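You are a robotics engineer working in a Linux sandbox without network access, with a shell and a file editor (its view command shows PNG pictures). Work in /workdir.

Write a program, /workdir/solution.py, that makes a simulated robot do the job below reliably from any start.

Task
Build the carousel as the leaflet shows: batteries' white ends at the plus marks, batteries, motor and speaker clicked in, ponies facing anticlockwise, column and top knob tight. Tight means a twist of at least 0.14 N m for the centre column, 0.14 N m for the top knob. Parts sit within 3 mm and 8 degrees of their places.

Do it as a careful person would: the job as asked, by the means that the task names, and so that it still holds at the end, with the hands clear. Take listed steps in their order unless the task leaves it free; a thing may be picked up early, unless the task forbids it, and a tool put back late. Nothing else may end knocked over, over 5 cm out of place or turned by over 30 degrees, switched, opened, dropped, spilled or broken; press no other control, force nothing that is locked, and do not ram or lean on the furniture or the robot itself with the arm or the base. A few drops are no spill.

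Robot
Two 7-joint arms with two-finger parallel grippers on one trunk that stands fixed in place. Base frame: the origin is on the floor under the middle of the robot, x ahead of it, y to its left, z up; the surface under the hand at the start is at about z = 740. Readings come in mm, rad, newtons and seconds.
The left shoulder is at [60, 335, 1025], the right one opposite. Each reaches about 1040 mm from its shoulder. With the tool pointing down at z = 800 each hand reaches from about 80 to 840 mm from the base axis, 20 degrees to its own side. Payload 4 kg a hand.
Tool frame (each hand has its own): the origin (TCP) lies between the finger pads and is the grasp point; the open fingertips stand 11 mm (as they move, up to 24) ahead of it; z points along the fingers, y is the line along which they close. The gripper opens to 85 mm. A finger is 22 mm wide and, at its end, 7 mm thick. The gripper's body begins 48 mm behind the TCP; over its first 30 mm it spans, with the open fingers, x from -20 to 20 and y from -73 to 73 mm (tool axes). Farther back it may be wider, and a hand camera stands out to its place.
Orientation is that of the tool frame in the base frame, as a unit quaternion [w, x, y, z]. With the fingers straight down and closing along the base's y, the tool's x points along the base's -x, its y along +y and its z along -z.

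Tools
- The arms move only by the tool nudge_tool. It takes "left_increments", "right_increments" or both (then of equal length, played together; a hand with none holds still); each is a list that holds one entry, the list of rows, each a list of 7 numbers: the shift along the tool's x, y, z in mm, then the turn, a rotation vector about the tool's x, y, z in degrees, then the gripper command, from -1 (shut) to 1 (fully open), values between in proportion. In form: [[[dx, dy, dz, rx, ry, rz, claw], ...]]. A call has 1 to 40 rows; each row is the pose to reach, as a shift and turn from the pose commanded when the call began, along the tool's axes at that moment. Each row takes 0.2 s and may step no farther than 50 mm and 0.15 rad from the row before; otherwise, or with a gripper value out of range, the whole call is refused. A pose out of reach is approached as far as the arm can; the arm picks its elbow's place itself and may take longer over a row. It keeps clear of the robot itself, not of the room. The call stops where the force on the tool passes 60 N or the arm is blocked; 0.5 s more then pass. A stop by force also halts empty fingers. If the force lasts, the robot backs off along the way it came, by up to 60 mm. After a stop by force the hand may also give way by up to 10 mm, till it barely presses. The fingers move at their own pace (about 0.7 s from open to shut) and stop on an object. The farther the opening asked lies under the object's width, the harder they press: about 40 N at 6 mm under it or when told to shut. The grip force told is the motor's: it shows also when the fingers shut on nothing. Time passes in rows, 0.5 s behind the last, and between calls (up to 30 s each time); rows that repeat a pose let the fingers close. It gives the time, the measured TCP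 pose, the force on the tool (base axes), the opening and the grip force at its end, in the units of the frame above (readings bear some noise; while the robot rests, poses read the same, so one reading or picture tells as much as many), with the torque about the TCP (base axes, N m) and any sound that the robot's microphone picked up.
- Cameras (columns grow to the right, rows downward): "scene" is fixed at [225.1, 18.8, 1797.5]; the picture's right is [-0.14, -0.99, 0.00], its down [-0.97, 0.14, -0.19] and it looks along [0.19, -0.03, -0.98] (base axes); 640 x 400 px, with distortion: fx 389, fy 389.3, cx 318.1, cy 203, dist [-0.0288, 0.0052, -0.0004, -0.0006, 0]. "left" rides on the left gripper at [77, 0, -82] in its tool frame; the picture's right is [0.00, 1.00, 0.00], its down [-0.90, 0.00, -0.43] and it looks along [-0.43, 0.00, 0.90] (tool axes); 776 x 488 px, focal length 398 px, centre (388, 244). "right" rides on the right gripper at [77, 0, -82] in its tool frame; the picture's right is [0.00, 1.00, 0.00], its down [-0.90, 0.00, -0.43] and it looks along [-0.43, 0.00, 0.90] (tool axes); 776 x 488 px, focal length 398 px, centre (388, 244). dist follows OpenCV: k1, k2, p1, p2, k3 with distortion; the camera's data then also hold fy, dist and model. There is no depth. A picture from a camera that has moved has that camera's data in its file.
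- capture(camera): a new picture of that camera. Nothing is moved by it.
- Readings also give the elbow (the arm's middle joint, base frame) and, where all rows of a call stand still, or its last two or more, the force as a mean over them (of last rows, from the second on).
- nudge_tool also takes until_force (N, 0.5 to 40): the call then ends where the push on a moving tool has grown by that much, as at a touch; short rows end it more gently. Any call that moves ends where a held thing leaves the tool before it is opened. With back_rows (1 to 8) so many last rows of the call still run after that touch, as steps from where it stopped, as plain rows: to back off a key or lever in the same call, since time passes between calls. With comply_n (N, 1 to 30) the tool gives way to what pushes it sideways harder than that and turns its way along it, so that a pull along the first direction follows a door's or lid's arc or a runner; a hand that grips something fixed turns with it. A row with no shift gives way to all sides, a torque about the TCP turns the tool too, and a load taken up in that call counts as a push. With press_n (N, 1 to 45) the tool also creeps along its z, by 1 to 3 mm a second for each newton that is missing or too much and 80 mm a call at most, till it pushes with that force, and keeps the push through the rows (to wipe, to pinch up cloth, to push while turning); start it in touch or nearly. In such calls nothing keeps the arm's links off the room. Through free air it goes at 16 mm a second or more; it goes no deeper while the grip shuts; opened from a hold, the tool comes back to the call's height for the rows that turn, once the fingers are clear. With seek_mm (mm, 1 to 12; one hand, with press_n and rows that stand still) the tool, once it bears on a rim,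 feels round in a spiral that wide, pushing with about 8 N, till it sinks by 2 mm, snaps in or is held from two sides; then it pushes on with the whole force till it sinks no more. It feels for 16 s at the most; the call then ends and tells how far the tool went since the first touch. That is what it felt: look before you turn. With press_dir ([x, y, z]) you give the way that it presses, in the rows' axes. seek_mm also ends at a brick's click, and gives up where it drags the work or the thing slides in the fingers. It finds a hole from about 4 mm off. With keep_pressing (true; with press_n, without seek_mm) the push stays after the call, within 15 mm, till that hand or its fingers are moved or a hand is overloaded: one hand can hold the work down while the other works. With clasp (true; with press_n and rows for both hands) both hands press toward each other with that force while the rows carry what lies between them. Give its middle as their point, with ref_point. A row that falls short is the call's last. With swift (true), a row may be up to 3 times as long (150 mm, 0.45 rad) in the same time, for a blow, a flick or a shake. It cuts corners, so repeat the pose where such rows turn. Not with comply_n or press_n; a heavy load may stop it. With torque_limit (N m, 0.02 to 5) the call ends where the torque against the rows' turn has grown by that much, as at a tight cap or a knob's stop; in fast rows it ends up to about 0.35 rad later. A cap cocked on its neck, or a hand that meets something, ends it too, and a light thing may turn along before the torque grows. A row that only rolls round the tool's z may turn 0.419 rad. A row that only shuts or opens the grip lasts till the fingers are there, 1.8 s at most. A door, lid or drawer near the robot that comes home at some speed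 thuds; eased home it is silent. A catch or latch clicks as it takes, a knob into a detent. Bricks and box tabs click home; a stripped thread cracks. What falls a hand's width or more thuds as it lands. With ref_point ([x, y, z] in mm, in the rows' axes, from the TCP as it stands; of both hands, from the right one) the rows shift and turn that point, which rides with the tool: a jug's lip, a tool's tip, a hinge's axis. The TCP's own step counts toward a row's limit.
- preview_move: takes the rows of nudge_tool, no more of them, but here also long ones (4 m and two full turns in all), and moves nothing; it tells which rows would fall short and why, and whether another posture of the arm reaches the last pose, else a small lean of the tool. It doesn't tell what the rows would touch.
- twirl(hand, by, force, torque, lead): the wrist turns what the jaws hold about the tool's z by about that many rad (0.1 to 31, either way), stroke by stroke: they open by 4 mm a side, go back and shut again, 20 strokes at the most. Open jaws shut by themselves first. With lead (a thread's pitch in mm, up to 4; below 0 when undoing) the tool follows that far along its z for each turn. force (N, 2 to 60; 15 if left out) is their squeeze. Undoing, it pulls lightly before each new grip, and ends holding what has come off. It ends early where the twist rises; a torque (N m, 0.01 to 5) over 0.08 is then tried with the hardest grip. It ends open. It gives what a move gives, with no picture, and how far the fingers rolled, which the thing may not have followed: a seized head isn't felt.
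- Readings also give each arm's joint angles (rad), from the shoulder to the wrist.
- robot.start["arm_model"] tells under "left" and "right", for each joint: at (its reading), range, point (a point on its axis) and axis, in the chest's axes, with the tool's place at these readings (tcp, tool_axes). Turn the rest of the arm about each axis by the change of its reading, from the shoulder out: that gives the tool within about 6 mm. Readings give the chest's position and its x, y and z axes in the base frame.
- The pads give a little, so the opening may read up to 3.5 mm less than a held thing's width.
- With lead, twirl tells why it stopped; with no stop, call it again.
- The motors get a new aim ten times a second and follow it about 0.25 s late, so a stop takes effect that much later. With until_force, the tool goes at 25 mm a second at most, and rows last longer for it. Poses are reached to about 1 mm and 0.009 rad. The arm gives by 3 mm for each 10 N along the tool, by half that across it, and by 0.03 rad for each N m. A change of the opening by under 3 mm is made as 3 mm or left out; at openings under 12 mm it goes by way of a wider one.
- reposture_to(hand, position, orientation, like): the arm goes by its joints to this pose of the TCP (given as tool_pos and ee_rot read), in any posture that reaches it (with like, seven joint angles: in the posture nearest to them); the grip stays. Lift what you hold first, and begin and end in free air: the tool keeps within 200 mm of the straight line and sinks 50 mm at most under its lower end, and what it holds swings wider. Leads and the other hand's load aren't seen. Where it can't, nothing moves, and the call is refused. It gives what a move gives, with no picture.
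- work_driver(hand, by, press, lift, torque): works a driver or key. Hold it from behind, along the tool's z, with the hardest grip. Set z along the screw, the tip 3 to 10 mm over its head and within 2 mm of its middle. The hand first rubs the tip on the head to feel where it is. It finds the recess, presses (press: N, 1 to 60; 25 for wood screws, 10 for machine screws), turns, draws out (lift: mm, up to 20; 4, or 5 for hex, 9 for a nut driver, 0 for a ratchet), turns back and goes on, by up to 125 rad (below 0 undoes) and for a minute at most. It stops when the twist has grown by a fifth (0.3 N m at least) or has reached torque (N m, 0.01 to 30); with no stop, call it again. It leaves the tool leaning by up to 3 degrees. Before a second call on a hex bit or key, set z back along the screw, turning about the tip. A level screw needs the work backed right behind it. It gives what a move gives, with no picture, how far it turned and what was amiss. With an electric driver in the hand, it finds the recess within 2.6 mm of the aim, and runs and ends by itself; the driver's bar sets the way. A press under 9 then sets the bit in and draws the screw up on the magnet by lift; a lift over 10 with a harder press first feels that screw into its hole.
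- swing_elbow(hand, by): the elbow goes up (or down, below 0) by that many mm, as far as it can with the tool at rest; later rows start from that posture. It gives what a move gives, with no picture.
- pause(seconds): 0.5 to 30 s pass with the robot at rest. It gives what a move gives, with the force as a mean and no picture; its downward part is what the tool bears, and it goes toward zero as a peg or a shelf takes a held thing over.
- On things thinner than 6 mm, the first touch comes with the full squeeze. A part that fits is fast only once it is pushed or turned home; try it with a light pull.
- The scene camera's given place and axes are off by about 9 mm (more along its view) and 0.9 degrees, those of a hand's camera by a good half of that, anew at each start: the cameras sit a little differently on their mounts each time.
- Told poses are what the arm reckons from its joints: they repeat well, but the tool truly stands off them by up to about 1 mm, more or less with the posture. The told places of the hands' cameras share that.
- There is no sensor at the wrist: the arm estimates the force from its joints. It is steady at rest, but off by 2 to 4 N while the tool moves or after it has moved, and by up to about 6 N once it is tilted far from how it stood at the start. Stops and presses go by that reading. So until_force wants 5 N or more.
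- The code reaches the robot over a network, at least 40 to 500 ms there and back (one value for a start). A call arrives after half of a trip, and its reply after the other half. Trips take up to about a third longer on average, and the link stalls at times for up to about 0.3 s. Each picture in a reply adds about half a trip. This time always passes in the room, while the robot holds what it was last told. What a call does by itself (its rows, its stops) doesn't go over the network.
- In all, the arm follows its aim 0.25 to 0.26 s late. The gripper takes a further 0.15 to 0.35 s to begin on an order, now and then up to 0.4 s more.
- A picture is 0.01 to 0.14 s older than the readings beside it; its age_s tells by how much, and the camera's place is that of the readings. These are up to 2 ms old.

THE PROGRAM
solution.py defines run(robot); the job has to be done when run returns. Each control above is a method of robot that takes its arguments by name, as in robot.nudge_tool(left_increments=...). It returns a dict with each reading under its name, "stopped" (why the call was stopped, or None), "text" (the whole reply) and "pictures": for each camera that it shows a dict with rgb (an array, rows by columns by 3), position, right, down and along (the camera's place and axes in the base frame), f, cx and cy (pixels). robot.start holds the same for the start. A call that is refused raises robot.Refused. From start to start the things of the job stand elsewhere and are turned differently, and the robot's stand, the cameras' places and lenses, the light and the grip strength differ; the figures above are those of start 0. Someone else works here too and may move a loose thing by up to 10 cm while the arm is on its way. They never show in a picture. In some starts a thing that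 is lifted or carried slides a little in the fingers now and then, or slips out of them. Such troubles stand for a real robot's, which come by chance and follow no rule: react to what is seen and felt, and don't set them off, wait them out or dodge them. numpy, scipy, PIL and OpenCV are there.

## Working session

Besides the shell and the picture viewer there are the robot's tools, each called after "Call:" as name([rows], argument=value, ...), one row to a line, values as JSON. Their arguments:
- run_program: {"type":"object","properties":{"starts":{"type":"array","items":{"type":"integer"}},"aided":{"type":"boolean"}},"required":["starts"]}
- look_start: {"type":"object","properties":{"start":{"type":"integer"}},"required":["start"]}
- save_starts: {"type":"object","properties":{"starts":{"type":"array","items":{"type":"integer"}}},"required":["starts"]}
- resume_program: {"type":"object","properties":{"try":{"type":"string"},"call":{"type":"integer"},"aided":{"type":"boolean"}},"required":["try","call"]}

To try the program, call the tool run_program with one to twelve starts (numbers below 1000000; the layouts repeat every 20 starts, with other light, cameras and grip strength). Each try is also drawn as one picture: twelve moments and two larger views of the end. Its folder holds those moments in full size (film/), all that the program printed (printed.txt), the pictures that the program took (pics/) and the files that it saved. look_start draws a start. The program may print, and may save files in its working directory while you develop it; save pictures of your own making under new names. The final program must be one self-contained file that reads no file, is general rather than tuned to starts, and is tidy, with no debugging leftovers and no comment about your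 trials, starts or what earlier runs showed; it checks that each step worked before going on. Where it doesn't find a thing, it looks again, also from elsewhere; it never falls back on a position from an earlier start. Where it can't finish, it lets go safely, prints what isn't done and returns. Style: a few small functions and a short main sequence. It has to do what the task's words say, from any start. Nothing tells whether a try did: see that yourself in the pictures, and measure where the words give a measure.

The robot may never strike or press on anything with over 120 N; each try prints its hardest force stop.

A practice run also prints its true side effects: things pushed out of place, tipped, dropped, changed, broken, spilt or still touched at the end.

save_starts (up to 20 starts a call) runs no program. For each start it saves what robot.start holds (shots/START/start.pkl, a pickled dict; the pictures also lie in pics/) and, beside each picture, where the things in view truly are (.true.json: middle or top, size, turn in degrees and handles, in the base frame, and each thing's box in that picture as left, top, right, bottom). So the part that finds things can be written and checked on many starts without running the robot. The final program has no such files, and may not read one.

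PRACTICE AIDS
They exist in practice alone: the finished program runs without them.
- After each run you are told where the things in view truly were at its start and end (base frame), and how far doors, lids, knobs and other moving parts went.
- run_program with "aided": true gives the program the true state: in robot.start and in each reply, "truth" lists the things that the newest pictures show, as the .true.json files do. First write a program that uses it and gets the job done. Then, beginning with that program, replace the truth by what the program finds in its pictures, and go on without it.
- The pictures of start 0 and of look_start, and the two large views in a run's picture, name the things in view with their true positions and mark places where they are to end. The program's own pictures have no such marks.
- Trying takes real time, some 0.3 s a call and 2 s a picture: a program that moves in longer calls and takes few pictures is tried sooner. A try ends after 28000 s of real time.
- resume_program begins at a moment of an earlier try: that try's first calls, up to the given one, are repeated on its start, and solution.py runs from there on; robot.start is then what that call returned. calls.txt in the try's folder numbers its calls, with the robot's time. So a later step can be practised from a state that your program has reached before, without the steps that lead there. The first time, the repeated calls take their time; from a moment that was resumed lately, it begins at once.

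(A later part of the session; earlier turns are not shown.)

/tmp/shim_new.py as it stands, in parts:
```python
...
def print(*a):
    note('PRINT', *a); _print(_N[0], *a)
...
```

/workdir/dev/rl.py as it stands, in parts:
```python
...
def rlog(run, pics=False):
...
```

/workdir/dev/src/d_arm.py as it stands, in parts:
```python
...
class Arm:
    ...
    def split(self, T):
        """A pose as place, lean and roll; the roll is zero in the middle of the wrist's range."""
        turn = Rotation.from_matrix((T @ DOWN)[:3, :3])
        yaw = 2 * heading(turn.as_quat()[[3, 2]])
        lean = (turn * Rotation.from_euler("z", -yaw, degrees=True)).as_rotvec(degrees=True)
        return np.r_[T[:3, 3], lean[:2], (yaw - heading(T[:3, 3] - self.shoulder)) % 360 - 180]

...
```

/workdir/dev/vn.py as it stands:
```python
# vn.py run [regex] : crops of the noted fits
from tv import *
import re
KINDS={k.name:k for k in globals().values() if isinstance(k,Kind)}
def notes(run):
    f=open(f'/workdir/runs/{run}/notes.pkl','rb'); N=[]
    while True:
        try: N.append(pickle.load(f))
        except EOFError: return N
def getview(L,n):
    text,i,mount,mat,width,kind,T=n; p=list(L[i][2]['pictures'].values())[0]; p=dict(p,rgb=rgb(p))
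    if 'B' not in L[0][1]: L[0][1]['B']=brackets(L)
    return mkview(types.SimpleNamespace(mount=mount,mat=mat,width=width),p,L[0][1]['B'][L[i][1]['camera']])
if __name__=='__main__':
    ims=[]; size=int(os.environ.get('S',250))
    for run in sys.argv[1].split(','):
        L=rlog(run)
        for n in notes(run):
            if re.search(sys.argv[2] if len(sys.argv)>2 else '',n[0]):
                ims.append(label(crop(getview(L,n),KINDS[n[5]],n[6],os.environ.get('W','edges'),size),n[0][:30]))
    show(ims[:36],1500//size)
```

```bash
cd /workdir/dev && cat src/d_arm.py; diff src_050/d_arm.py src/d_arm.py; cat final.sh build.sh
```

```text
# ---------------------------------------------------------------- the arms

TIP = 24.2
WRIST = 310.0
REACH = 722.0
MAX_ROLL = 150.0
MAX_ACROSS = 340.0
EASY_POSTURE = np.radians([-22, 11, 17, 96, -3, 72, 4])


@cache
def hand_points(opening):
    """Points on the fingers, the gripper's body, its camera and the wrist, in the tool's frame."""
    body = [patch((-55, 64, 82, 100), (-21, 0, 21), [-83]), ring(55, -170, 12)]
    body += [ring(r, -83, r) for r in (25, 31, 37, 43)]
    return np.vstack(finger_solids(opening) + [np.vstack(body)[:, :3]])


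class Arm:
    """One arm. Its aim is the pose last commanded, from which the rows of a move count."""

    def __init__(self, robot, side):
        self.robot, self.side = robot, side
        self.sign = 1 if side == "left" else -1
        self.shoulder = np.add(robot.start["chest position"], robot.start["arm_model"][side]["point"][1])
        self.brackets, self.mount, self.mat = [], np.eye(4), None
        self.load, self.hold, self.span = None, None, 0.0
        self.reply, self.clicked = robot.start, False
        self.aim, self.opening = self.tool, 85.0

    def reading(self, name):
        return np.array(self.reply[f"{self.side}_{name}"], float)

    @property
    def tool(self):
        return frame(Rotation.from_quat(np.roll(self.reading("ee_rot"), -1)), self.reading("tool_pos"))

    @property
    def width(self):
        return float(self.reading("grip_width"))

    @property
    def winding(self):
        """How far the shoulder, upper arm or forearm is turned from the easy posture."""
        return np.degrees(abs(self.reading("joint angles") - EASY_POSTURE)[:5:2].max())

    def stretch(self, T):
        return norm(apply(T, (0, 0, -WRIST)) - self.shoulder)

    def within_reach(self, T, pivot=0.0):
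        """The pose, leaned about a point on the tool's axis as far as is needed to reach it."""
        axis = unit(np.cross(T[:3, 3] - self.shoulder, (0, 0, 1))) @ T[:3, :3]
        for _ in range(80):
            if self.stretch(T) > REACH + 2:
                T = T @ from_step(np.r_[0, 0, pivot, axis / 2]) @ pose(z=-pivot)
        return T

    def split(self, T):
        """A pose as place, lean and roll; the roll is zero in the middle of the wrist's range."""
        turn = Rotation.from_matrix((T @ DOWN)[:3, :3])
        yaw = 2 * heading(turn.as_quat()[[3, 2]])
        lean = (turn * Rotation.from_euler("z", -yaw, degrees=True)).as_rotvec(degrees=True)
        return np.r_[T[:3, 3], lean[:2], (yaw - heading(T[:3, 3] - self.shoulder)) % 360 - 180]

    def join(self, v):
        return from_step(np.r_[v[:5], 0]) @ pose(yaw=v[5] + 180 + heading(v[:3] - self.shoulder)) @ DOWN

    def path(self, start, goal, stride=40.0):
        """Poses from start to goal, a row apart, that keep the wrist within its range."""
        a, b = self.split(start), self.split(goal)
        wrist = -self.sign * np.degrees(self.reading("joint angles")[6])
        for end in (a, b):
            if abs(end[5]) > MAX_ROLL + 10:
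                end[5] += 360 * round((wrist - end[5]) / 360)
        count = int(max(norm((b - a)[:3]) / stride, norm((b - a)[3:]) / 8)) + 1
        while True:
            poses = [self.join(v) for v in np.linspace(a, b, count + 1)]
            poses = [start] + [self.within_reach(T) for T in poses[1:-1]] + [goal]
            if all(norm(to_step(inv(p) @ q)[3:]) < 8.4 for p, q in pairwise(poses)):
                return poses[1:]
            if count > 300:
                raise Trouble("a pose is out of reach")
            count += 1 + count // 8

    def unload(self):
        """Notes that the held thing stays where it is now, and returns it."""
        thing, self.load = self.load, None
        thing.pose = self.tool @ self.hold
        return thing

    def follow(self, poses, **options):
        """Plays the poses as rows. Tells whether a wanted force or torque stop came."""
        for k in range(0, len(poses), 40):
            part = poses[k:k + 40]
            rows = [[*to_step(inv(self.aim) @ T).tolist(), self.opening / 42.5 - 1] for T in part]
            try:
                self.reply = self.robot.nudge_tool(**{f"{self.side}_increments": [rows]}, **options)
            except self.robot.Refused as refusal:
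                raise Trouble(f"a move was refused: {refusal}") from refusal
            self.clicked |= "snap" in self.reply["text"]
            stop, moving = self.reply["stopped"], any(T is not self.aim for T in part)
            if moving:
                self.aim = part[-1] if options and not stop else self.tool
            if self.load and self.width < 0.4 * self.span:
                raise Trouble(f"the {self.unload().kind.name} slipped out of the fingers")
            if stop and not options:
                raise Trouble(f"the arm was stopped: {stop}")
            if stop:
                return True
            if moving and not options and norm(to_step(inv(part[-1]) @ self.tool)) > 10:
                raise Trouble("the arm fell short of its goal")
        return False

    def slide(self, goal, stride=20.0, settle=0, **options):
        return self.follow(self.path(self.aim, goal, stride) + [goal] * settle, **options)

    def rise(self, by, stride=12.0):
        self.slide(self.within_reach(pose(z=by) @ self.aim), stride)

    def sink(self, goal, force, stride=3.0):
        """Goes down toward the goal till the push has grown by the force, and eases off."""
        if not self.slide(goal, stride, until_force=force):
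            self.slide(self.tool)

    def set_fingers(self, opening):
        self.opening = float(opening)
        self.follow([self.aim])

    def unwind(self):
        """Takes the easiest posture that leaves the tool as it stands."""
        with suppress(self.robot.Refused):
            self.reply = self.robot.reposture_to(hand=self.side, position=self.reading("tool_pos").tolist(),
                                                 orientation=self.reading("ee_rot").tolist(),
                                                 like=EASY_POSTURE.tolist())
            self.aim = self.tool

    def look(self):
        return View(self, self.robot.capture(camera=self.side)["pictures"][self.side])


14c14,15
<     body = [patch((-55, -38, 38, 64, 82, 100), (-21, 0, 21), [-83]), ring(40, -85, 12), ring(55, -170, 12)]
---
>     body = [patch((-55, 64, 82, 100), (-21, 0, 21), [-83]), ring(55, -170, 12)]
>     body += [ring(r, -83, r) for r in (25, 31, 37, 43)]
100,101c101,102
<             stop = self.reply["stopped"]
<             if any(T is not self.aim for T in part):
---
>             stop, moving = self.reply["stopped"], any(T is not self.aim for T in part)
>             if moving:
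109c110
<             if not options and norm(to_step(inv(part[-1]) @ self.tool)) > 10:
---
>             if moving and not options and norm(to_step(inv(part[-1]) @ self.tool)) > 10:
cd /workdir/dev/src; cat a_geom.py b_models.py c_vision.py d_arm.py e_bench.py f_job.py | grep -v "^ *\[\?note('" | sed -e :a -e '/^\n*$/{$d;N;ba' -e '}' > /workdir/solution.py
cd /workdir/dev/src; cat a_geom.py b_models.py c_vision.py d_arm.py e_bench.py f_job.py ${1:+../tests/$1.py} z_shim.py > /workdir/solution.py
```

```bash
cd /workdir/dev && sed -i 's/plan_move(b,t,seat,st.entry,st.kind.period,\[0\] if st.fastening==.screw. else LEANS)/plan_move(b,t,seat,st)/' t_fake.py && sh final.sh && time python t_fake.py 2>&1 | cut -c1-260
```

```text
0 [631, 566] [-159, 179] [-144, 149] bat:l3 bat:r1000 spe:l0 mot:r1 gea:r0 tur:l0 col:r0 pon:l2 pon:l0 pon:l0 pon:r0 pon:r1 pon:r4 can:r0 col:r0 -
1 [648, 666] [-165, 154] [-157, 142] bat:r3 bat:r4 spe:l0 mot:l1 gea:l0 tur:l0 col:r0 pon:l3 pon:l0 pon:l0 pon:l0 pon:r1 pon:l5 can:r1 col:l1 -
2 [694, 610] [-148, 178] [-141, 149] bat:r2 bat:r9/8 spe:r0 mot:r1 gea:r0 tur:l2 col:r0 pon:r3 pon:l0 pon:l0 pon:r1 pon:r2 pon:r7/4 can:r0 col:r0 -
3 [518, 573] [-164, 163] [-152, 145] bat:l2 bat:r6/8 spe:l1 mot:l4 gea:r0 tur:l0 col:r0 pon:r2 pon:l4 pon:l2 pon:l0 pon:l0 pon:l2/4 can:r0 col:r0 -
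4 [556, 717] [162, 154] [141, 139] bat:l2 bat:l2 spe:l0 mot:l1 gea:r4/4 tur:l0 col:l1 pon:l0 pon:l2 pon:l3 pon:l3 pon:l0 pon:l0 can:l0 col:l0 -
5 [584, 691] [-169, 147] [-142, 140] bat:l5 bat:l6 spe:l0 mot:l0 gea:r5 tur:l0 col:r2 pon:l2 pon:l0 pon:l0 pon:l0 pon:l2 pon:l7 can:l1 col:l0 -
6 [674, 745] [-167, 159] [-154, 143] bat:l3 bat:l11/14 spe:l3/4 mot:r5 gea:r7/8 tur:l0 col:r1000 pon:l0 pon:l3 pon:l10/8 pon:l7/4 pon:l1 pon:l0 can:l5/8 col:r9/14 -
7 [551, 647] [-173, 137] [-151, 136] bat:l2 bat:l6 spe:l0 mot:l3 gea:r0 tur:l0 col:r0 pon:l0 pon:l2 pon:r6 pon:l2 pon:l0 pon:l0 can:r0 col:r1 -
8 [664, 677] [-163, 165] [-153, 139] bat:r2 bat:r6 spe:r0 mot:l1 gea:r1 tur:l0 col:r1 pon:l0 pon:l0 pon:r1 pon:r4 pon:l7/4 pon:l1 can:r2 col:r2 -
9 [610, 762] [171, 147] [156, 140] bat:l3 bat:l5 spe:l0 mot:r12/20 gea:l1 tur:l0 col:r1000 pon:l2 pon:l6 pon:l3 pon:l0 pon:l0 pon:l0 can:l3/4 col:l1 -
10 [577, 764] [-177, 154] [167, 144] bat:l2 bat:r6/4 spe:l0 mot:l2 gea:l3 tur:l0 col:r1000 pon:l1 pon:l0 pon:l0 pon:l1 pon:l4 pon:l3 can:l0 col:l5/4 -
11 [594, 535] [-157, -178] [-141, -152] bat:r2 bat:r6/8 spe:r0 mot:r1 gea:r0 tur:l0 col:r0 pon:l0 pon:l0 pon:r1 pon:r3 pon:l3 pon:l0 can:r0 col:r0 -
12 [556, 582] [-159, 179] [-147, 149] bat:r2 bat:r2 spe:l0 mot:l0 gea:r0 tur:l0 col:r0 pon:r1 pon:r3 pon:l2 pon:l0 pon:l0 pon:l0 can:r0 col:r0 -
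13 [515, 678] [-169, 144] [-159, 136] bat:l2 bat:l5 spe:l0 mot:l1 gea:l1 tur:l0 col:r1 pon:l4 pon:l3 pon:l0 pon:l0 pon:l2/4 pon:l5/8 can:l1 col:l1 -
14 [694, 745] [-169, 154] [-150, 141] bat:l3 bat:l9 spe:l0 mot:l4/4 gea:r6/8 tur:l2 col:r1000 pon:l0 pon:r6/4 pon:l10/8 pon:l9/8 pon:l1 pon:l0 can:r8/14 col:r8/14 -
15 [591, 618] [-163, 156] [-141, 144] bat:r3 bat:r4 spe:r0 mot:r0 gea:r0 tur:l0 col:r0 pon:r2 pon:r4 pon:l1 pon:l0 pon:l0 pon:l0 can:r0 col:r0 -
16 [580, 680] [-159, 162] [-146, 143] bat:r6 bat:r5 spe:l0 mot:l3 gea:r1 tur:l0 col:r1 pon:l3 pon:l4 pon:l1 pon:l0 pon:l0 pon:l1 can:r2 col:l1 -
17 [562, 641] [-169, 165] [-155, 144] bat:r3 bat:r5 spe:l0 mot:r1 gea:r1 tur:l0 col:r0 pon:l0 pon:l1 pon:r2 pon:l4 pon:l1 pon:l0 can:r0 col:l4 -
18 [662, 624] [-164, 169] [-150, 148] bat:l2 bat:r13/20 spe:r0 mot:r1 gea:r0 tur:l0 col:r0 pon:l0 pon:l0 pon:r1 pon:r3 pon:l3 pon:l0 can:r0 col:r0 -
19 [670, 638] [-160, 172] [-146, 133] bat:r3 bat:r4 spe:r0 mot:r1 gea:r1 tur:l0 col:r0 pon:r1 pon:r2 pon:r4 pon:l1 pon:l0 pon:l0 can:r0 col:r0 -
real	0m36.130s
user	0m35.559s
sys	0m0.542s
```

```bash
cd /workdir/dev && python t_fake.py > /tmp/new.txt 2>&1; (cd src_050; cat a_geom.py b_models.py c_vision.py d_arm.py e_bench.py f_job.py | grep -v "^ *\[\?note('" > /workdir/solution.py); python t_fake.py > /tmp/old.txt 2>&1; sh final.sh; diff /tmp/old.txt /tmp/new.txt | cut -c1-260; python mkr.py 059_start201 334 12
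```

```text
7c7
< 6 [674, 745] [-167, 159] [-154, 143] bat:l3 bat:l11/14 spe:l3/4 mot:r5 gea:r6/8 tur:l0 col:r1000 pon:l0 pon:l3 pon:l10/8 pon:l7/4 pon:l1 pon:l0 can:l5/8 col:r9/14 -
---
> 6 [674, 745] [-167, 159] [-154, 143] bat:l3 bat:l11/14 spe:l3/4 mot:r5 gea:r7/8 tur:l0 col:r1000 pon:l0 pon:l3 pon:l10/8 pon:l7/4 pon:l1 pon:l0 can:l5/8 col:r9/14 -
```

Call:
resume_program(try="059_start201", call=334, aided=true)

```text
start 201: the program ran to its end; ended at 1681 s after 304 calls; force stops 0; side effects: none; picture: runs/060_start201/film.png
truly, at the start (base frame, mm): carousel base middle [625.0, 18.0, 768.0], turned -85.0 degrees; crown gear middle [476.0, 26.0, 748.0], turned -24.0 degrees; turntable middle [667.0, 214.0, 748.0], turned 76.0 degrees; pony middle [403.0, 296.0, 787.0], turned -54.0 degrees; pony middle [441.0, 243.0, 787.0], turned -54.0 degrees; pony middle [480.0, 189.0, 787.0], turned -54.0 degrees; pony middle [443.0, 325.0, 787.0], turned -54.0 degrees; pony middle [482.0, 272.0, 787.0], turned -54.0 degrees; pony middle [521.0, 218.0, 787.0], turned -54.0 degrees; striped canopy middle [650.0, -198.0, 760.0], turned -99.0 degrees; collar middle [490.0, -68.0, 744.0], turned 60.0 degrees; battery middle [480.0, -345.0, 747.0], turned 27.0 degrees; battery middle [504.0, -263.0, 747.0], turned -17.0 degrees; carousel motor middle [482.0, 94.0, 747.0], turned -47.0 degrees; speaker middle [429.0, 93.0, 746.0], turned 80.0 degrees; centre column middle [668.0, -349.0, 801.0], turned -56.0 degrees
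truly, at the end (base frame, mm): carousel base middle [626.0, 19.0, 768.0], turned -88.0 degrees; turntable middle [626.0, 19.0, 778.0], turned 31.0 degrees; pony middle [579.0, 45.0, 816.0], turned -117.0 degrees; pony middle [660.0, 30.0, 785.0], turned -43.0 degrees; pony middle [674.0, -6.0, 816.0], turned 64.0 degrees; pony middle [718.0, 96.0, 746.0], turned -84.0 degrees; pony middle [625.0, 73.0, 816.0], turned -176.0 degrees; pony middle [580.0, -9.0, 816.0], turned -57.0 degrees; striped canopy middle [650.0, -198.0, 760.0], turned -99.0 degrees; collar middle [490.0, -68.0, 744.0], turned 60.0 degrees; centre column middle [626.0, 19.0, 847.0], turned -45.0 degrees; top knob middle [427.0, -268.0, 755.0], turned 85.0 degrees; leaflet middle [915.0, -37.0, 873.0], turned -88.0 degrees; cell rest middle [457.0, -145.0, 745.0], turned -90.0 degrees; green plug middle [577.0, 580.0, 747.0], turned -90.0 degrees; pony stand middle [461.0, 257.0, 747.0], turned -54.0 degrees
44 Trouble: the fingers met something beside the pony.
94 Trouble: the pony slipped out of the fingers.
182 Trouble: the arm fell short of its goal.
183 Trouble: the arm fell short of its goal.
185 Trouble: the arm fell short of its goal.
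209 Trouble: the pony is not where it was.
304 step done
```

View /workdir/runs/060_start201/film.png

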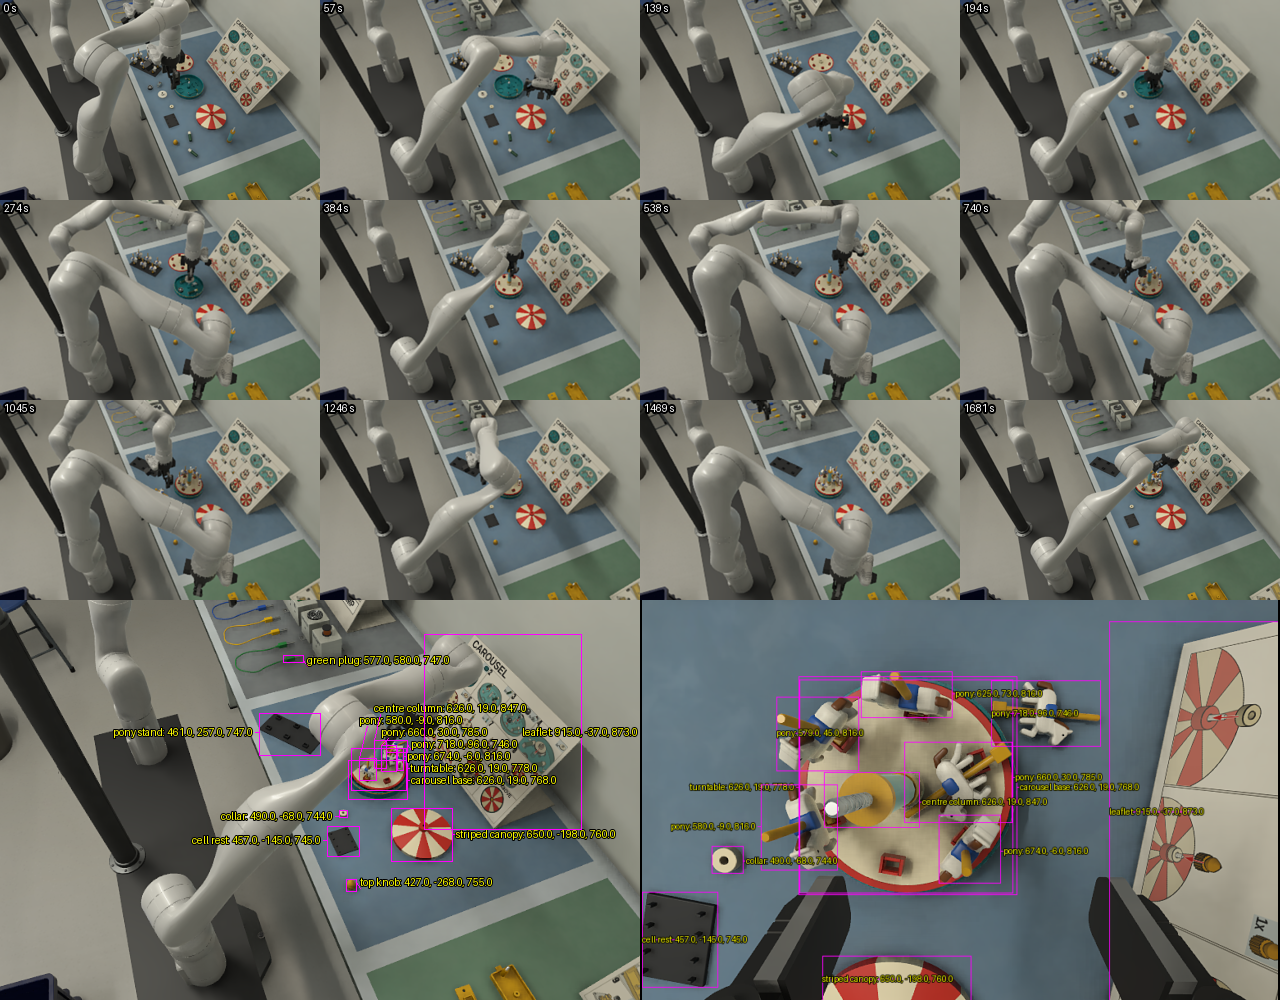

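```bash
cd /workdir/dev; cat ../runs/060_start201/notes.txt | cut -c1-220 | head -150
```

```text
   0    > stopped in row 16 (left hand): the held thing left the tool; the commanded pose is now the measured one
  21 found canopy 0.93 [ 650.13 -195.49]
  21 found top knob 0.93 [ 426.44 -266.12]
  21 found collar 0.88 [489.42 -67.62]
  21 found leaflet 0.90 [819.56 -37.16]
  21 found cell rest 0.91 [ 456.63 -144.32]
  21 found pony stand 0.94 [463.45 256.51]
  21 missing []
  30 round pony 0.61 0.89 [489.89  42.21 745.74] 87.60
  30 round pony 0.61 0.89 [489.89  42.21 745.74] 87.60
  30 round pony 0.61 0.89 [489.89  42.21 745.74] 87.60
  30 round pony 0.61 0.89 [489.89  42.21 745.74] 87.60
  33 sight turntable 0.45 0.74 [-0.84 -0.04  0.    0.    0.   -0.62]
  33 plan pony left 63.66 False 8.50 [498.  32. 767.  -2.  -2. -15.] [420.  28. 767.   0.   0. -50.]
  41 round pony 0.57 0.86 [489.95  42.39 745.6 ] 87.37
  41 round pony 0.57 0.86 [489.95  42.39 745.6 ] 87.37
  41 round pony 0.57 0.86 [489.95  42.39 745.6 ] 87.37
  41 round pony 0.57 0.86 [489.95  42.39 745.6 ] 87.37
  44 PRINT Trouble: the fingers met something beside the pony.
  53 round pony 0.55 0.85 [490.83  40.84 745.59] 87.37
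  53 round pony 0.55 0.85 [490.83  40.84 745.59] 87.37
  53 round pony 0.55 0.85 [490.83  40.84 745.59] 87.37
  53 round pony 0.55 0.85 [490.83  40.84 745.59] 87.37
  56 sight turntable 0.44 0.75 [-0.11  0.07  0.    0.    0.    0.01]
  56 plan pony right 53.80 False 0.00 [538. -44. 769.  10. -17.  -1.] [503.  16. 769.  10. -17.  -8.]
  65 round pony 0.61 0.90 [489.75  40.58 745.46] 87.45
  65 round pony 0.61 0.90 [489.75  40.58 745.46] 87.45
  65 round pony 0.61 0.90 [489.75  40.58 745.46] 87.45
  65 round pony 0.61 0.90 [489.75  40.58 745.46] 87.45
  79 round pony 0.58 0.95 [453.46  70.5  745.15] 88.68
  79 round pony 0.58 0.95 [453.46  70.5  745.15] 88.68
  79 round pony 0.58 0.95 [453.46  70.5  745.15] 88.68
  79 round pony 0.58 0.95 [453.46  70.5  745.15] 88.68
  79 plan pony left 55.79 False 5 [514.  24. 767.  -1.  -1.  -3.] [480. -35. 769.   0.   0. -49.]
  87 round pony 0.60 0.93 [453.87  70.11 745.13] 88.16
  87 round pony 0.60 0.93 [453.87  70.11 745.13] 88.16
  87 round pony 0.60 0.93 [453.87  70.11 745.13] 88.16
  87 round pony 0.60 0.93 [453.87  70.11 745.13] 88.16
  91 gripped pony 4.80 21.3
  94    > stopped in row 9 (left hand): the held thing left the tool; the commanded pose is now the measured one
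  94 PRINT Trouble: the pony slipped out of the fingers.
 105 round pony 0.59 0.92 [452.74  74.27 745.09] 87.50
 105 round pony 0.59 0.92 [452.74  74.27 745.09] 87.50
 105 round pony 0.59 0.92 [452.74  74.27 745.09] 87.50
 105 round pony 0.59 0.92 [452.74  74.27 745.09] 87.50
 105 plan pony left 55.88 False 5 [493.  10. 769.  -2.  -1. -21.] [480. -35. 768.   0.   0. -49.]
 113 round pony 0.52 0.82 [452.36  74.12 745.51] 87.31
 113 round pony 0.52 0.82 [452.36  74.12 745.51] 87.31
 113 round pony 0.52 0.82 [452.36  74.12 745.51] 87.31
 113 round pony 0.52 0.82 [452.36  74.12 745.51] 87.31
 117 gripped pony 4.80 21.3
 121 hold pony [-0.14 -0.05 -0.4  -0.04 -2.7   0.22] 0.66
 134 round pony 0.60 0.96 [480.23  42.67 745.42] 88.78
 134 round pony 0.60 0.96 [480.23  42.67 745.42] 88.78
 134 round pony 0.60 0.96 [480.23  42.67 745.42] 88.78
 134 round pony 0.60 0.96 [480.23  42.67 745.42] 88.78
 137 sight turntable 0.40 0.77 [ 0.26 -0.01  0.    0.    0.   -0.03]
 137 plan pony right 34.13 False 5 [479. -50. 766.  54.  -0.  55.] [437. -12. 833. -15.  32. -16.]
 147 round pony 0.60 0.96 [478.64  43.23 744.38] 87.87
 147 round pony 0.60 0.96 [478.64  43.23 744.38] 87.87
 147 round pony 0.60 0.96 [478.64  43.23 744.38] 87.87
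 147 round pony 0.60 0.96 [478.64  43.23 744.38] 87.87
 151 gripped pony 4.80 20.7
 155 hold pony [ 1.06 -0.06 -0.01  0.22  0.44  0.7 ] 0.77
 168 round pony 0.74 1.14 [421.07 -19.64 739.06] 0.02
 168 round pony 0.74 1.14 [421.07 -19.64 739.06] 0.02
 168 round pony 0.74 1.14 [421.07 -19.64 739.06] 0.02
 168 round pony 0.74 1.14 [421.07 -19.64 739.06] 0.02
 168 plan pony right 1.85 True 5 [421. -20. 831.  -0.   0. -17.] [672.  -7. 866.   0.   0. -58.]
 176 round pony 0.75 1.15 [421.13 -19.75 739.  ] 0.09
 176 round pony 0.75 1.15 [421.13 -19.75 739.  ] 0.09
 176 round pony 0.75 1.15 [421.13 -19.75 739.  ] 0.09
 176 round pony 0.75 1.15 [421.13 -19.75 739.  ] 0.09
 180 gripped pony 4.80 21.5
 182 PRINT Trouble: the arm fell short of its goal.
 183 PRINT Trouble: the arm fell short of its goal.
 185 PRINT Trouble: the arm fell short of its goal.
 195 round pony 0.34 0.51 [671.83  -5.21 780.49] 1.98
 195 round pony 0.34 0.51 [671.83  -5.21 780.49] 1.98
 195 round pony 0.34 0.51 [671.83  -5.21 780.49] 1.98
 195 round pony 0.34 0.51 [671.83  -5.21 780.49] 1.98
 197 sight turntable 0.14 0.72 [0.06 0.64 0.   0.   0.   9.67]
 197 plan pony left 4.66 True 5 [672.  -4. 915.  -3.  -8.  -1.] [673.   3. 867.  -3.  -8.   9.]
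 209 round pony 0.36 0.45 [660.06  60.69 792.52] 90.68
 209 round pony 0.36 0.45 [660.06  60.69 792.52] 90.68
 209 round pony 0.36 0.45 [660.06  60.69 792.52] 90.68
 209 round pony 0.36 0.45 [660.06  60.69 792.52] 90.68
 209 PRINT Trouble: the pony is not where it was.
 230 missing ['pony']
 256 missing ['pony']
 256 found pony 0.26 [569.67  65.05]
 256 plan pony left 176.09 False 5 [564.  71. 839. -13. -15. -15.] [422. -12. 834. -20.   4. -59.]
 259 sight pony 0.34 0.43 [ -45.41  115.29   -5.     -0.     -0.   -132.34]
 259 sight pony 0.03 0.21 [ 20.49 119.95  -5.     0.     0.    48.  ]
 262 sight pony 0.65 0.38 [ 13.16 140.45  -5.     0.     0.   172.08]
 262 sight pony 0.36 0.46 [ -54.41  110.25   -5.     -0.     -0.   -134.91]
 262 sight pony 0.16 0.24 [-4.25 81.98 -5.    0.    0.   86.46]
 262 sight pony 0.06 0.33 [  21.3   118.18   -5.     -0.     -0.   -121.14]
 264 sight pony 0.08 0.55 [-32.44  53.02  -5.     0.     0.   -54.62]
 264 sight pony 0.06 0.25 [-26.07  75.29  -5.     0.     0.    11.49]
 264 sight pony 0.16 0.39 [  78.34   46.16   -5.     -0.     -0.   -130.  ]
 266 sight pony 0.31 0.38 [ -47.19  117.97   -5.     -0.     -0.   -141.62]
 266 sight pony 0.02 0.22 [ 27.09 103.27  -5.     0.     0.    26.94]
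 266 sight pony 0.19 0.23 [ 3.91 90.75 -5.    0.    0.   44.38]
 277 round pony 0.48 0.66 [672.03  -8.78 772.66] 3.99
 277 round pony 0.48 0.66 [672.03  -8.78 772.66] 3.99
 277 round pony 0.48 0.66 [672.03  -8.78 772.66] 3.99
 277 round pony 0.48 0.66 [672.03  -8.78 772.66] 3.99
 277 plan pony right 288.36 True 5 [679. -21. 866.  22.   8.  75.] [679.  -6. 868.  18.   8.  87.]
 288 round pony 0.59 0.96 [671.97  -5.76 772.82] 4.63
 288 round pony 0.59 0.96 [671.97  -5.76 772.82] 4.63
 288 round pony 0.59 0.96 [671.97  -5.76 772.82] 4.63
 288 round pony 0.59 0.96 [671.97  -5.76 772.82] 4.63
 293 gripped pony 4.80 21.4
 297 hold pony [ 0.8  -0.16 -0.46  1.94 -0.23 -4.82] 0.59
 297 sight turntable 0.26 0.54 [-0.32  0.09  0.    0.    0.   -8.41]
 298    > heard: thud
 299 insert pony (0, 0) [ 0.55  0.68 -0.08] False z 33.96
 304 sight turntable 0.23 0.78 [ 0.28  0.1   0.    0.    0.   -0.24]
 304 confirm [0.15 0.65 0.   0.   0.   1.36] 0.66
 304 PRINT step done
```

```bash
cd /workdir/dev; cat kn.py; python - <<'E'
from vn import *
L=rlog('060_start201')
np.set_printoptions(precision=1,suppress=True,linewidth=220)
for k in list(range(136,200))+list(range(288,305)):
    n,a,r=L[k][:3]
    if not isinstance(r,dict): print(k,n,str(r)[:200]); continue
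    if n=='capture': continue
    side='right' if 'right_increments' in a or a.get('hand')=='right' else 'left'
    rows=a.get(side+'_increments',[[]])[0]
    print(k,n,side,len(rows),np.array(rows[-1]) if rows else '',np.array(r[side+'_tool_pos']),np.degrees(r[side+'_joint angles']).round(),r[side+'_grip_width'],r['stopped'],[l for l in r['text'].split('\n') if 'heard' in l or 'short' in l or 'reach' in l])
E
```

```text
# kn.py run a b : strokes with truth
from rl import *
import sys
L=rlog(sys.argv[1]); a=int(sys.argv[2]); b=int(sys.argv[3]) if len(sys.argv)>3 else len(L)
N={}
for l in open(f'/workdir/runs/{sys.argv[1]}/notes.txt'):
    N.setdefault(int(l.split()[0]) if l.split()[0].isdigit() else -1,[]).append(l.rstrip()[5:150])
for k in range(a if a>0 else len(L)+a,min(b,len(L))):
    n,kw,r=L[k]
    if n=='nudge_tool' and isinstance(r,dict):
        s='left' if 'left_increments' in kw else 'right'; rows=np.array(kw[s+'_increments'][0]); y={t['name']:t for t in r.get('truth',[])}
        c=y.get('striped canopy') or y.get('turntable'); bs=y.get('carousel base'); kb=y.get('top knob') if 'striped canopy' in y and y['striped canopy']['centre'][2]>800 else y.get('centre column')
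        if c and c['centre'][2]<770: c=y.get('turntable')
        print(k,len(rows),'dz %5.1f cl %5.2f'%(rows[-1,2],rows[-1,6]),'S' if r['stopped'] else ' ',np.array(r[s+'_tool_pos']),'w',r[s+'_grip_width'],r[s+'_grasp_force'],'F',np.array(r[s+'_contact_force']),'M',r[s+'_moment'][2],'|',c and c['centre'][:2],bs and bs['yaw'],kb and c and (kb['yaw']-c['yaw'])%360)
    for l in N.get(k,[]): print('        ',l)
136 nudge_tool left 8 [ -6.5 146.2  33.8   0.2   0.   -0.    0.9] [625.3  19.4 903.5] [  44.   57.   45.   50.  -37.   84. -108.] 80.0 None []
138 nudge_tool left 20 [ 565.3 -194.4 -127.    -0.     0.1   60.4    0.9] [ 369.1  560.3 1030. ] [  2.  15.  50.  97. -12.  74.  15.] 80.0 None []
139 reposture_to left 0  [ 369.2  560.4 1030.5] [-22.  12.  18.  96.  -4.  73.   5.] 80.0 None []
140 nudge_tool right 20 [-235.3 -510.2  140.2    0.1    0.1   60.5    0.9] [478.6  -8.8 889.8] [  35.   38.   -3.   83.    2.   60. -135.] 80.9 None []
142 nudge_tool right 15 [ -9.6 -10.2  -0.2   0.    0.1 -90.1   0.9] [490.2  -1.  889.9] [ 23.  42. -26.  79.  19.  63. -58.] 80.9 None []
144 nudge_tool right 15 [-10.4 -10.6  -0.1  -0.   -0.2 -89.8   0.9] [480.6  10.6 889.9] [ 14.  48. -48.  78.  37.  69.  17.] 80.9 None []
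146 nudge_tool right 15 [-10.   -9.6  -0.1   0.1   0.2 -90.3   0.9] [470.    1.8 890.3] [  7.  56. -68.  81.  52.  77.  97.] 80.9 None []
148 nudge_tool right 1 [-0.   0.   0.  -0.  -0.   0.  -0.7] [470.    1.8 890.4] [  7.  56. -68.  81.  52.  77.  97.] 13.3 None []
149 nudge_tool right 15 [-14.5 -49.6 103.3 -40.   41.1  75.8  -0.7] [478.7 -49.1 786.8] [-34.  79. -65. 111.  43.  16.  56.] 13.3 None []
150 nudge_tool right 6 [-17.9  -0.8  13.8   0.4   0.2  -0.1  -0.7] [478.8 -49.1 764.5] [-34.  82. -64. 110.  44.  16.  58.] 13.3 None []
151 nudge_tool right 1 [ 0. -0. -0. -0.  0. -0. -1.] [478.8 -49.1 764.6] [-34.  82. -64. 110.  44.  16.  58.] 4.8 None []
152 nudge_tool right 3 [ 17.5   0.9 -13.3  -0.    0.   -0.   -1. ] [478.7 -49.3 786.7] [-34.  80. -66. 111.  42.  17.  57.] 4.8 None []
153 nudge_tool right 1 [ 1.7  0.1 -1.3 -0.  -0.   0.  -1. ] [479.  -49.2 788.5] [-34.  80. -66. 111.  42.  17.  57.] 4.8 None []
154 nudge_tool right 17 [ 75.4 -38.9  -9.6  -9.3 -78.2  71.9  -1. ] [436.9 -11.6 853.2] [ 26.  66. -31.  48.  15. 104. -24.] 4.8 None []
156 nudge_tool right 3 [ 6.1  0.5 10.  -0.5 -0.6 -0.9 -1. ] [436.8 -12.4 841.5] [ 26.  67. -30.  47.  16. 104. -23.] 4.8 None []
157 nudge_tool right 6 [ 8.7  0.  12.2 -0.  -0.   0.  -1. ] [436.8 -12.6 832.8] [ 26.  68. -30.  48.  16. 103. -23.] 4.8 stopped in row 6 (right hand): the force on the tool changed by as much as was asked; the commanded pose now lies on the row's line, as far along as the tool got []
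158 nudge_tool right 1 [ 0.   0.  -0.  -0.  -0.   0.  -0.7] [436.8 -12.6 832.8] [ 26.  68. -30.  48.  16. 103. -23.] 12.7 None []
159 nudge_tool right 3 [-14.   -0.1 -19.5  -0.   -0.    0.   -0.7] [436.9 -12.7 857.3] [ 26.  66. -30.  47.  15. 106. -23.] 12.7 None []
160 nudge_tool right 1 [-6.2 -0.  -8.7  0.  -0.  -0.  -0.7] [436.  -12.8 867.1] [ 26.  65. -30.  47.  15. 107. -23.] 12.7 None []
161 nudge_tool right 19 [-31.7   8.   -5.6  36.9  21.6 115.4   0.9] [419.4 -29.8 890.1] [  40.   31.    1.   96.   -1.   53. -133.] 80.9 None []
163 nudge_tool right 15 [ -9.8  -9.9   0.1  -0.1   0.  -90.1   0.9] [430.3 -20.7 890.4] [ 25.  35. -24.  92.  16.  57. -58.] 80.9 None []
165 nudge_tool right 15 [-10.4 -10.    0.4   0.2   0.2 -90.3   0.9] [420.8  -9.9 889.4] [ 13.  41. -47.  92.  33.  62.  17.] 80.9 None []
167 nudge_tool right 15 [-10.1 -10.2  -0.7   0.3  -0.1 -89.8   0.9] [409.8 -19.5 890.5] [  4.  50. -68.  94.  49.  71.  93.] 80.9 None []
169 nudge_tool right 37 [-11.2  -9.4   0.5  -0.1  -0.1 -89.9   0.9] [420.5 -29.6 890.1] [  40.   31.    0.   95.   -0.   54. -133.] 80.9 None []
171 nudge_tool right 15 [-10.   -9.9   0.1   0.1  -0.  -90.    0.9] [430.8 -20.3 890.1] [ 25.  35. -23.  92.  16.  56. -58.] 80.9 None []
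173 nudge_tool right 15 [ -9.8 -10.    0.1   0.2  -0.  -90.1   0.9] [421.7  -9.8 889.8] [ 14.  41. -47.  92.  33.  62.  17.] 80.9 None []
175 nudge_tool right 15 [ -9.8 -10.   -0.2   0.1  -0.1 -89.9   0.9] [411.5 -18.8 890. ] [  4.  51. -69.  94.  49.  71.  93.] 80.9 None []
177 nudge_tool right 1 [ 0.  -0.  -0.  -0.  -0.   0.  -0.7] [411.5 -18.9 890. ] [  4.  51. -69.  94.  49.  71.  93.] 12.7 None []
178 nudge_tool right 22 [ -9.9  -0.6  34.7  -0.3  -0.7 152.4  -0.7] [421.1 -20.4 855.3] [ 22.  38. -29.  96.  23.  52. -36.] 12.7 None []
179 nudge_tool right 6 [ 0.3 -0.8 24.1  0.4  0.1  0.  -0.7] [420.6 -19.3 831.4] [ 23.  40. -28.  97.  24.  48. -37.] 12.7 None []
180 nudge_tool right 1 [ 0.  0.  0. -0.  0.  0. -1.] [420.6 -19.3 831.4] [ 23.  40. -28.  97.  24.  48. -37.] 4.8 None []
181 nudge_tool right 3 [  0.   0. -22.  -0.   0.   0.  -1.] [420.8 -19.1 853.6] [ 22.  38. -29.  96.  23.  51. -36.] 4.8 None []
182 nudge_tool right 28 [235.   90.9 -37.6  -0.1  -0.2  53.5  -1. ] [677.2  -3.7 913.2] [ 25.  63. -13.  27.  11.  88. -61.] 5.2 None []
183 nudge_tool right 1 [  0.1  -0.6 -13.   -0.   -0.   -0.   -1. ] [674.5  -5.6 914.2] [ 25.  64. -13.  25.  11.  91. -60.] 5.2 None []
184 nudge_tool right 1 [ 0.   0.   0.  -0.   0.   0.  -0.6] [674.1  -5.9 914.5] [ 25.  64. -13.  25.  11.  91. -60.] 17.6 None []
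185 nudge_tool right 2 [  0.   -0.7 -31.4   1.3   0.8  -0.   -0.6] [673.3  -6.6 935.4] [ 25.  63. -12.  23.  11.  93. -60.] 17.9 None []
186 nudge_tool right 1 [  0.1  -0.2 -10.2   0.4   0.3  -0.   -0.6] [673.4  -7.  945.9] [ 25.  62. -12.  24.  11.  93. -60.] 17.9 None []
187 nudge_tool right 13 [ 1.   9.2  3.2 -1.3  0.3 77.1  0.9] [669.8 -15.4 942.6] [  27.   61.   -3.   24.    3.   94. -135.] 80.3 None []
189 nudge_tool right 16 [-10.7 -10.4  52.8  -0.1  -0.3 -90.1   0.9] [683.4  -8.1 890.4] [ 25.  67. -12.  23.  10.  90. -47.] 80.3 None []
191 nudge_tool right 2 [  0.3  -0.4 -48.8   1.8   1.8  -0.    0.9] [683.1  -7.7 938.8] [ 25.  62. -12.  23.  10.  92. -47.] 80.3 None []
192 nudge_tool right 15 [-13.   -6.1  -3.7  -0.   -0.8 -90.    0.9] [672.3   1.6 941.7] [ 24.  63. -23.  23.  21.  93.  40.] 80.9 None []
194 nudge_tool right 16 [ -6.7  -7.   49.9   2.7  -0.1 -90.1   0.9] [665.3  -1.7 892.3] [ 22.  65. -31.  29.  28.  89. 127.] 80.9 None []
196 nudge_tool right 5 [ 44.3   9.2 -12.9   0.   -0.    0.    0.9] [625.8  19.6 904.5] [ 22.  61. -34.  39.  30.  85. 120.] 80.3 None []
198 nudge_tool right 2 [ -0.1   0.  -32.8   0.   -0.    0.    0.9] [625.8  20.1 937.7] [ 23.  60. -34.  35.  29.  91. 122.] 80.3 None []
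199 nudge_tool right 33 [  79.6 -628.9  -93.    -0.3    0.1 -160.7    0.9] [ 368.7 -559.3 1030.6] [-28.  12.  10.  96.  -2.  73.   3.] 80.9 None []
289 nudge_tool right 1 [ 0.   0.  -0.  -0.   0.  -0.  -0.6] [664.4  -8.2 921.4] [ 25.  62. -12.  28.  11.  91. 132.] 18.9 None []
290 nudge_tool right 1 [ -0.1   0.1 -26.6  -0.4  -0.4   0.   -0.6] [665.   -7.7 947.4] [ 26.  62. -12.  22.  11.  96. 132.] 19.2 None []
291 nudge_tool right 12 [-17.5  -5.1  32.3  -8.4  23.6  56.9  -0.6] [680.5 -17.8 915.5] [ 13.  66. -17.  24.  -8.  91.  85.] 19.2 None []
292 nudge_tool right 11 [-20.    2.6  45.4   0.1  -0.3   0.3  -0.6] [680.6 -18.1 865.7] [ 12.  68. -17.  31.  -8.  84.  87.] 19.2 None []
293 nudge_tool right 1 [ 0.  0.  0.  0.  0. -0. -1.] [680.6 -17.9 866.2] [ 12.  67. -17.  31.  -8.  84.  87.] 4.8 None []
294 nudge_tool right 3 [  8.7  -1.2 -20.2   0.    0.   -0.   -1. ] [680.  -17.6 887.6] [ 13.  67. -17.  28.  -8.  87.  86.] 4.8 None []
295 nudge_tool right 9 [  50.3   -7.2 -116.5   -5.4    1.2   -2.4   -1. ] [ 680.1  -17.7 1014.7] [ 13.  60. -18.  21.  -8.  96.  83.] 4.8 None []
296 nudge_tool right 13 [-39.1  -2.7 115.    5.8  -4.1  -7.6  -1. ] [680.4  -5.7 895. ] [ 16.  68. -17.  23.  -5.  91.  92.] 4.8 None []
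298 nudge_tool right 4 [-9.7 -9.1 11.2 -4.7  0.1 12.6 -1. ] [673.8 -14.  880.6] [ 14.  60. -13.  43.  -9.  75.  83.] 4.8 None ['heard: thud']
299 nudge_tool right 8 [-8.2  0.5 21.  -0.3 -0.1  0.3 -1. ] [674.9 -13.6 867. ] [ 14.  61. -14.  44.  -9.  72.  84.] 4.8 stopped in row 8 (right hand): the force on the tool changed by as much as was asked; the commanded pose now lies on the row's line, as far along as the tool got []
300 nudge_tool right 1 [-0.   0.   0.  -0.   0.   0.  -0.7] [674.4 -14.1 867.1] [ 14.  61. -14.  44.  -9.  72.  84.] 12.7 None []
301 nudge_tool right 3 [  8.4   0.1 -22.5  -0.    0.    0.   -0.7] [674.1 -14.3 891.1] [ 14.  59. -14.  43.  -9.  75.  83.] 12.7 None []
302 nudge_tool right 2 [ 19.8   0.3 -53.   -0.    0.    0.   -0.7] [673.7 -14.3 946.9] [ 15.  58. -14.  36.  -8.  83.  81.] 12.7 None []
303 nudge_tool right 5 [-3.4  0.  34.9  0.2  0.4  0.   0.9] [672.5  -5.  913.2] [ 15.  59. -14.  39.  -9.  78.  81.] 80.0 None []
```

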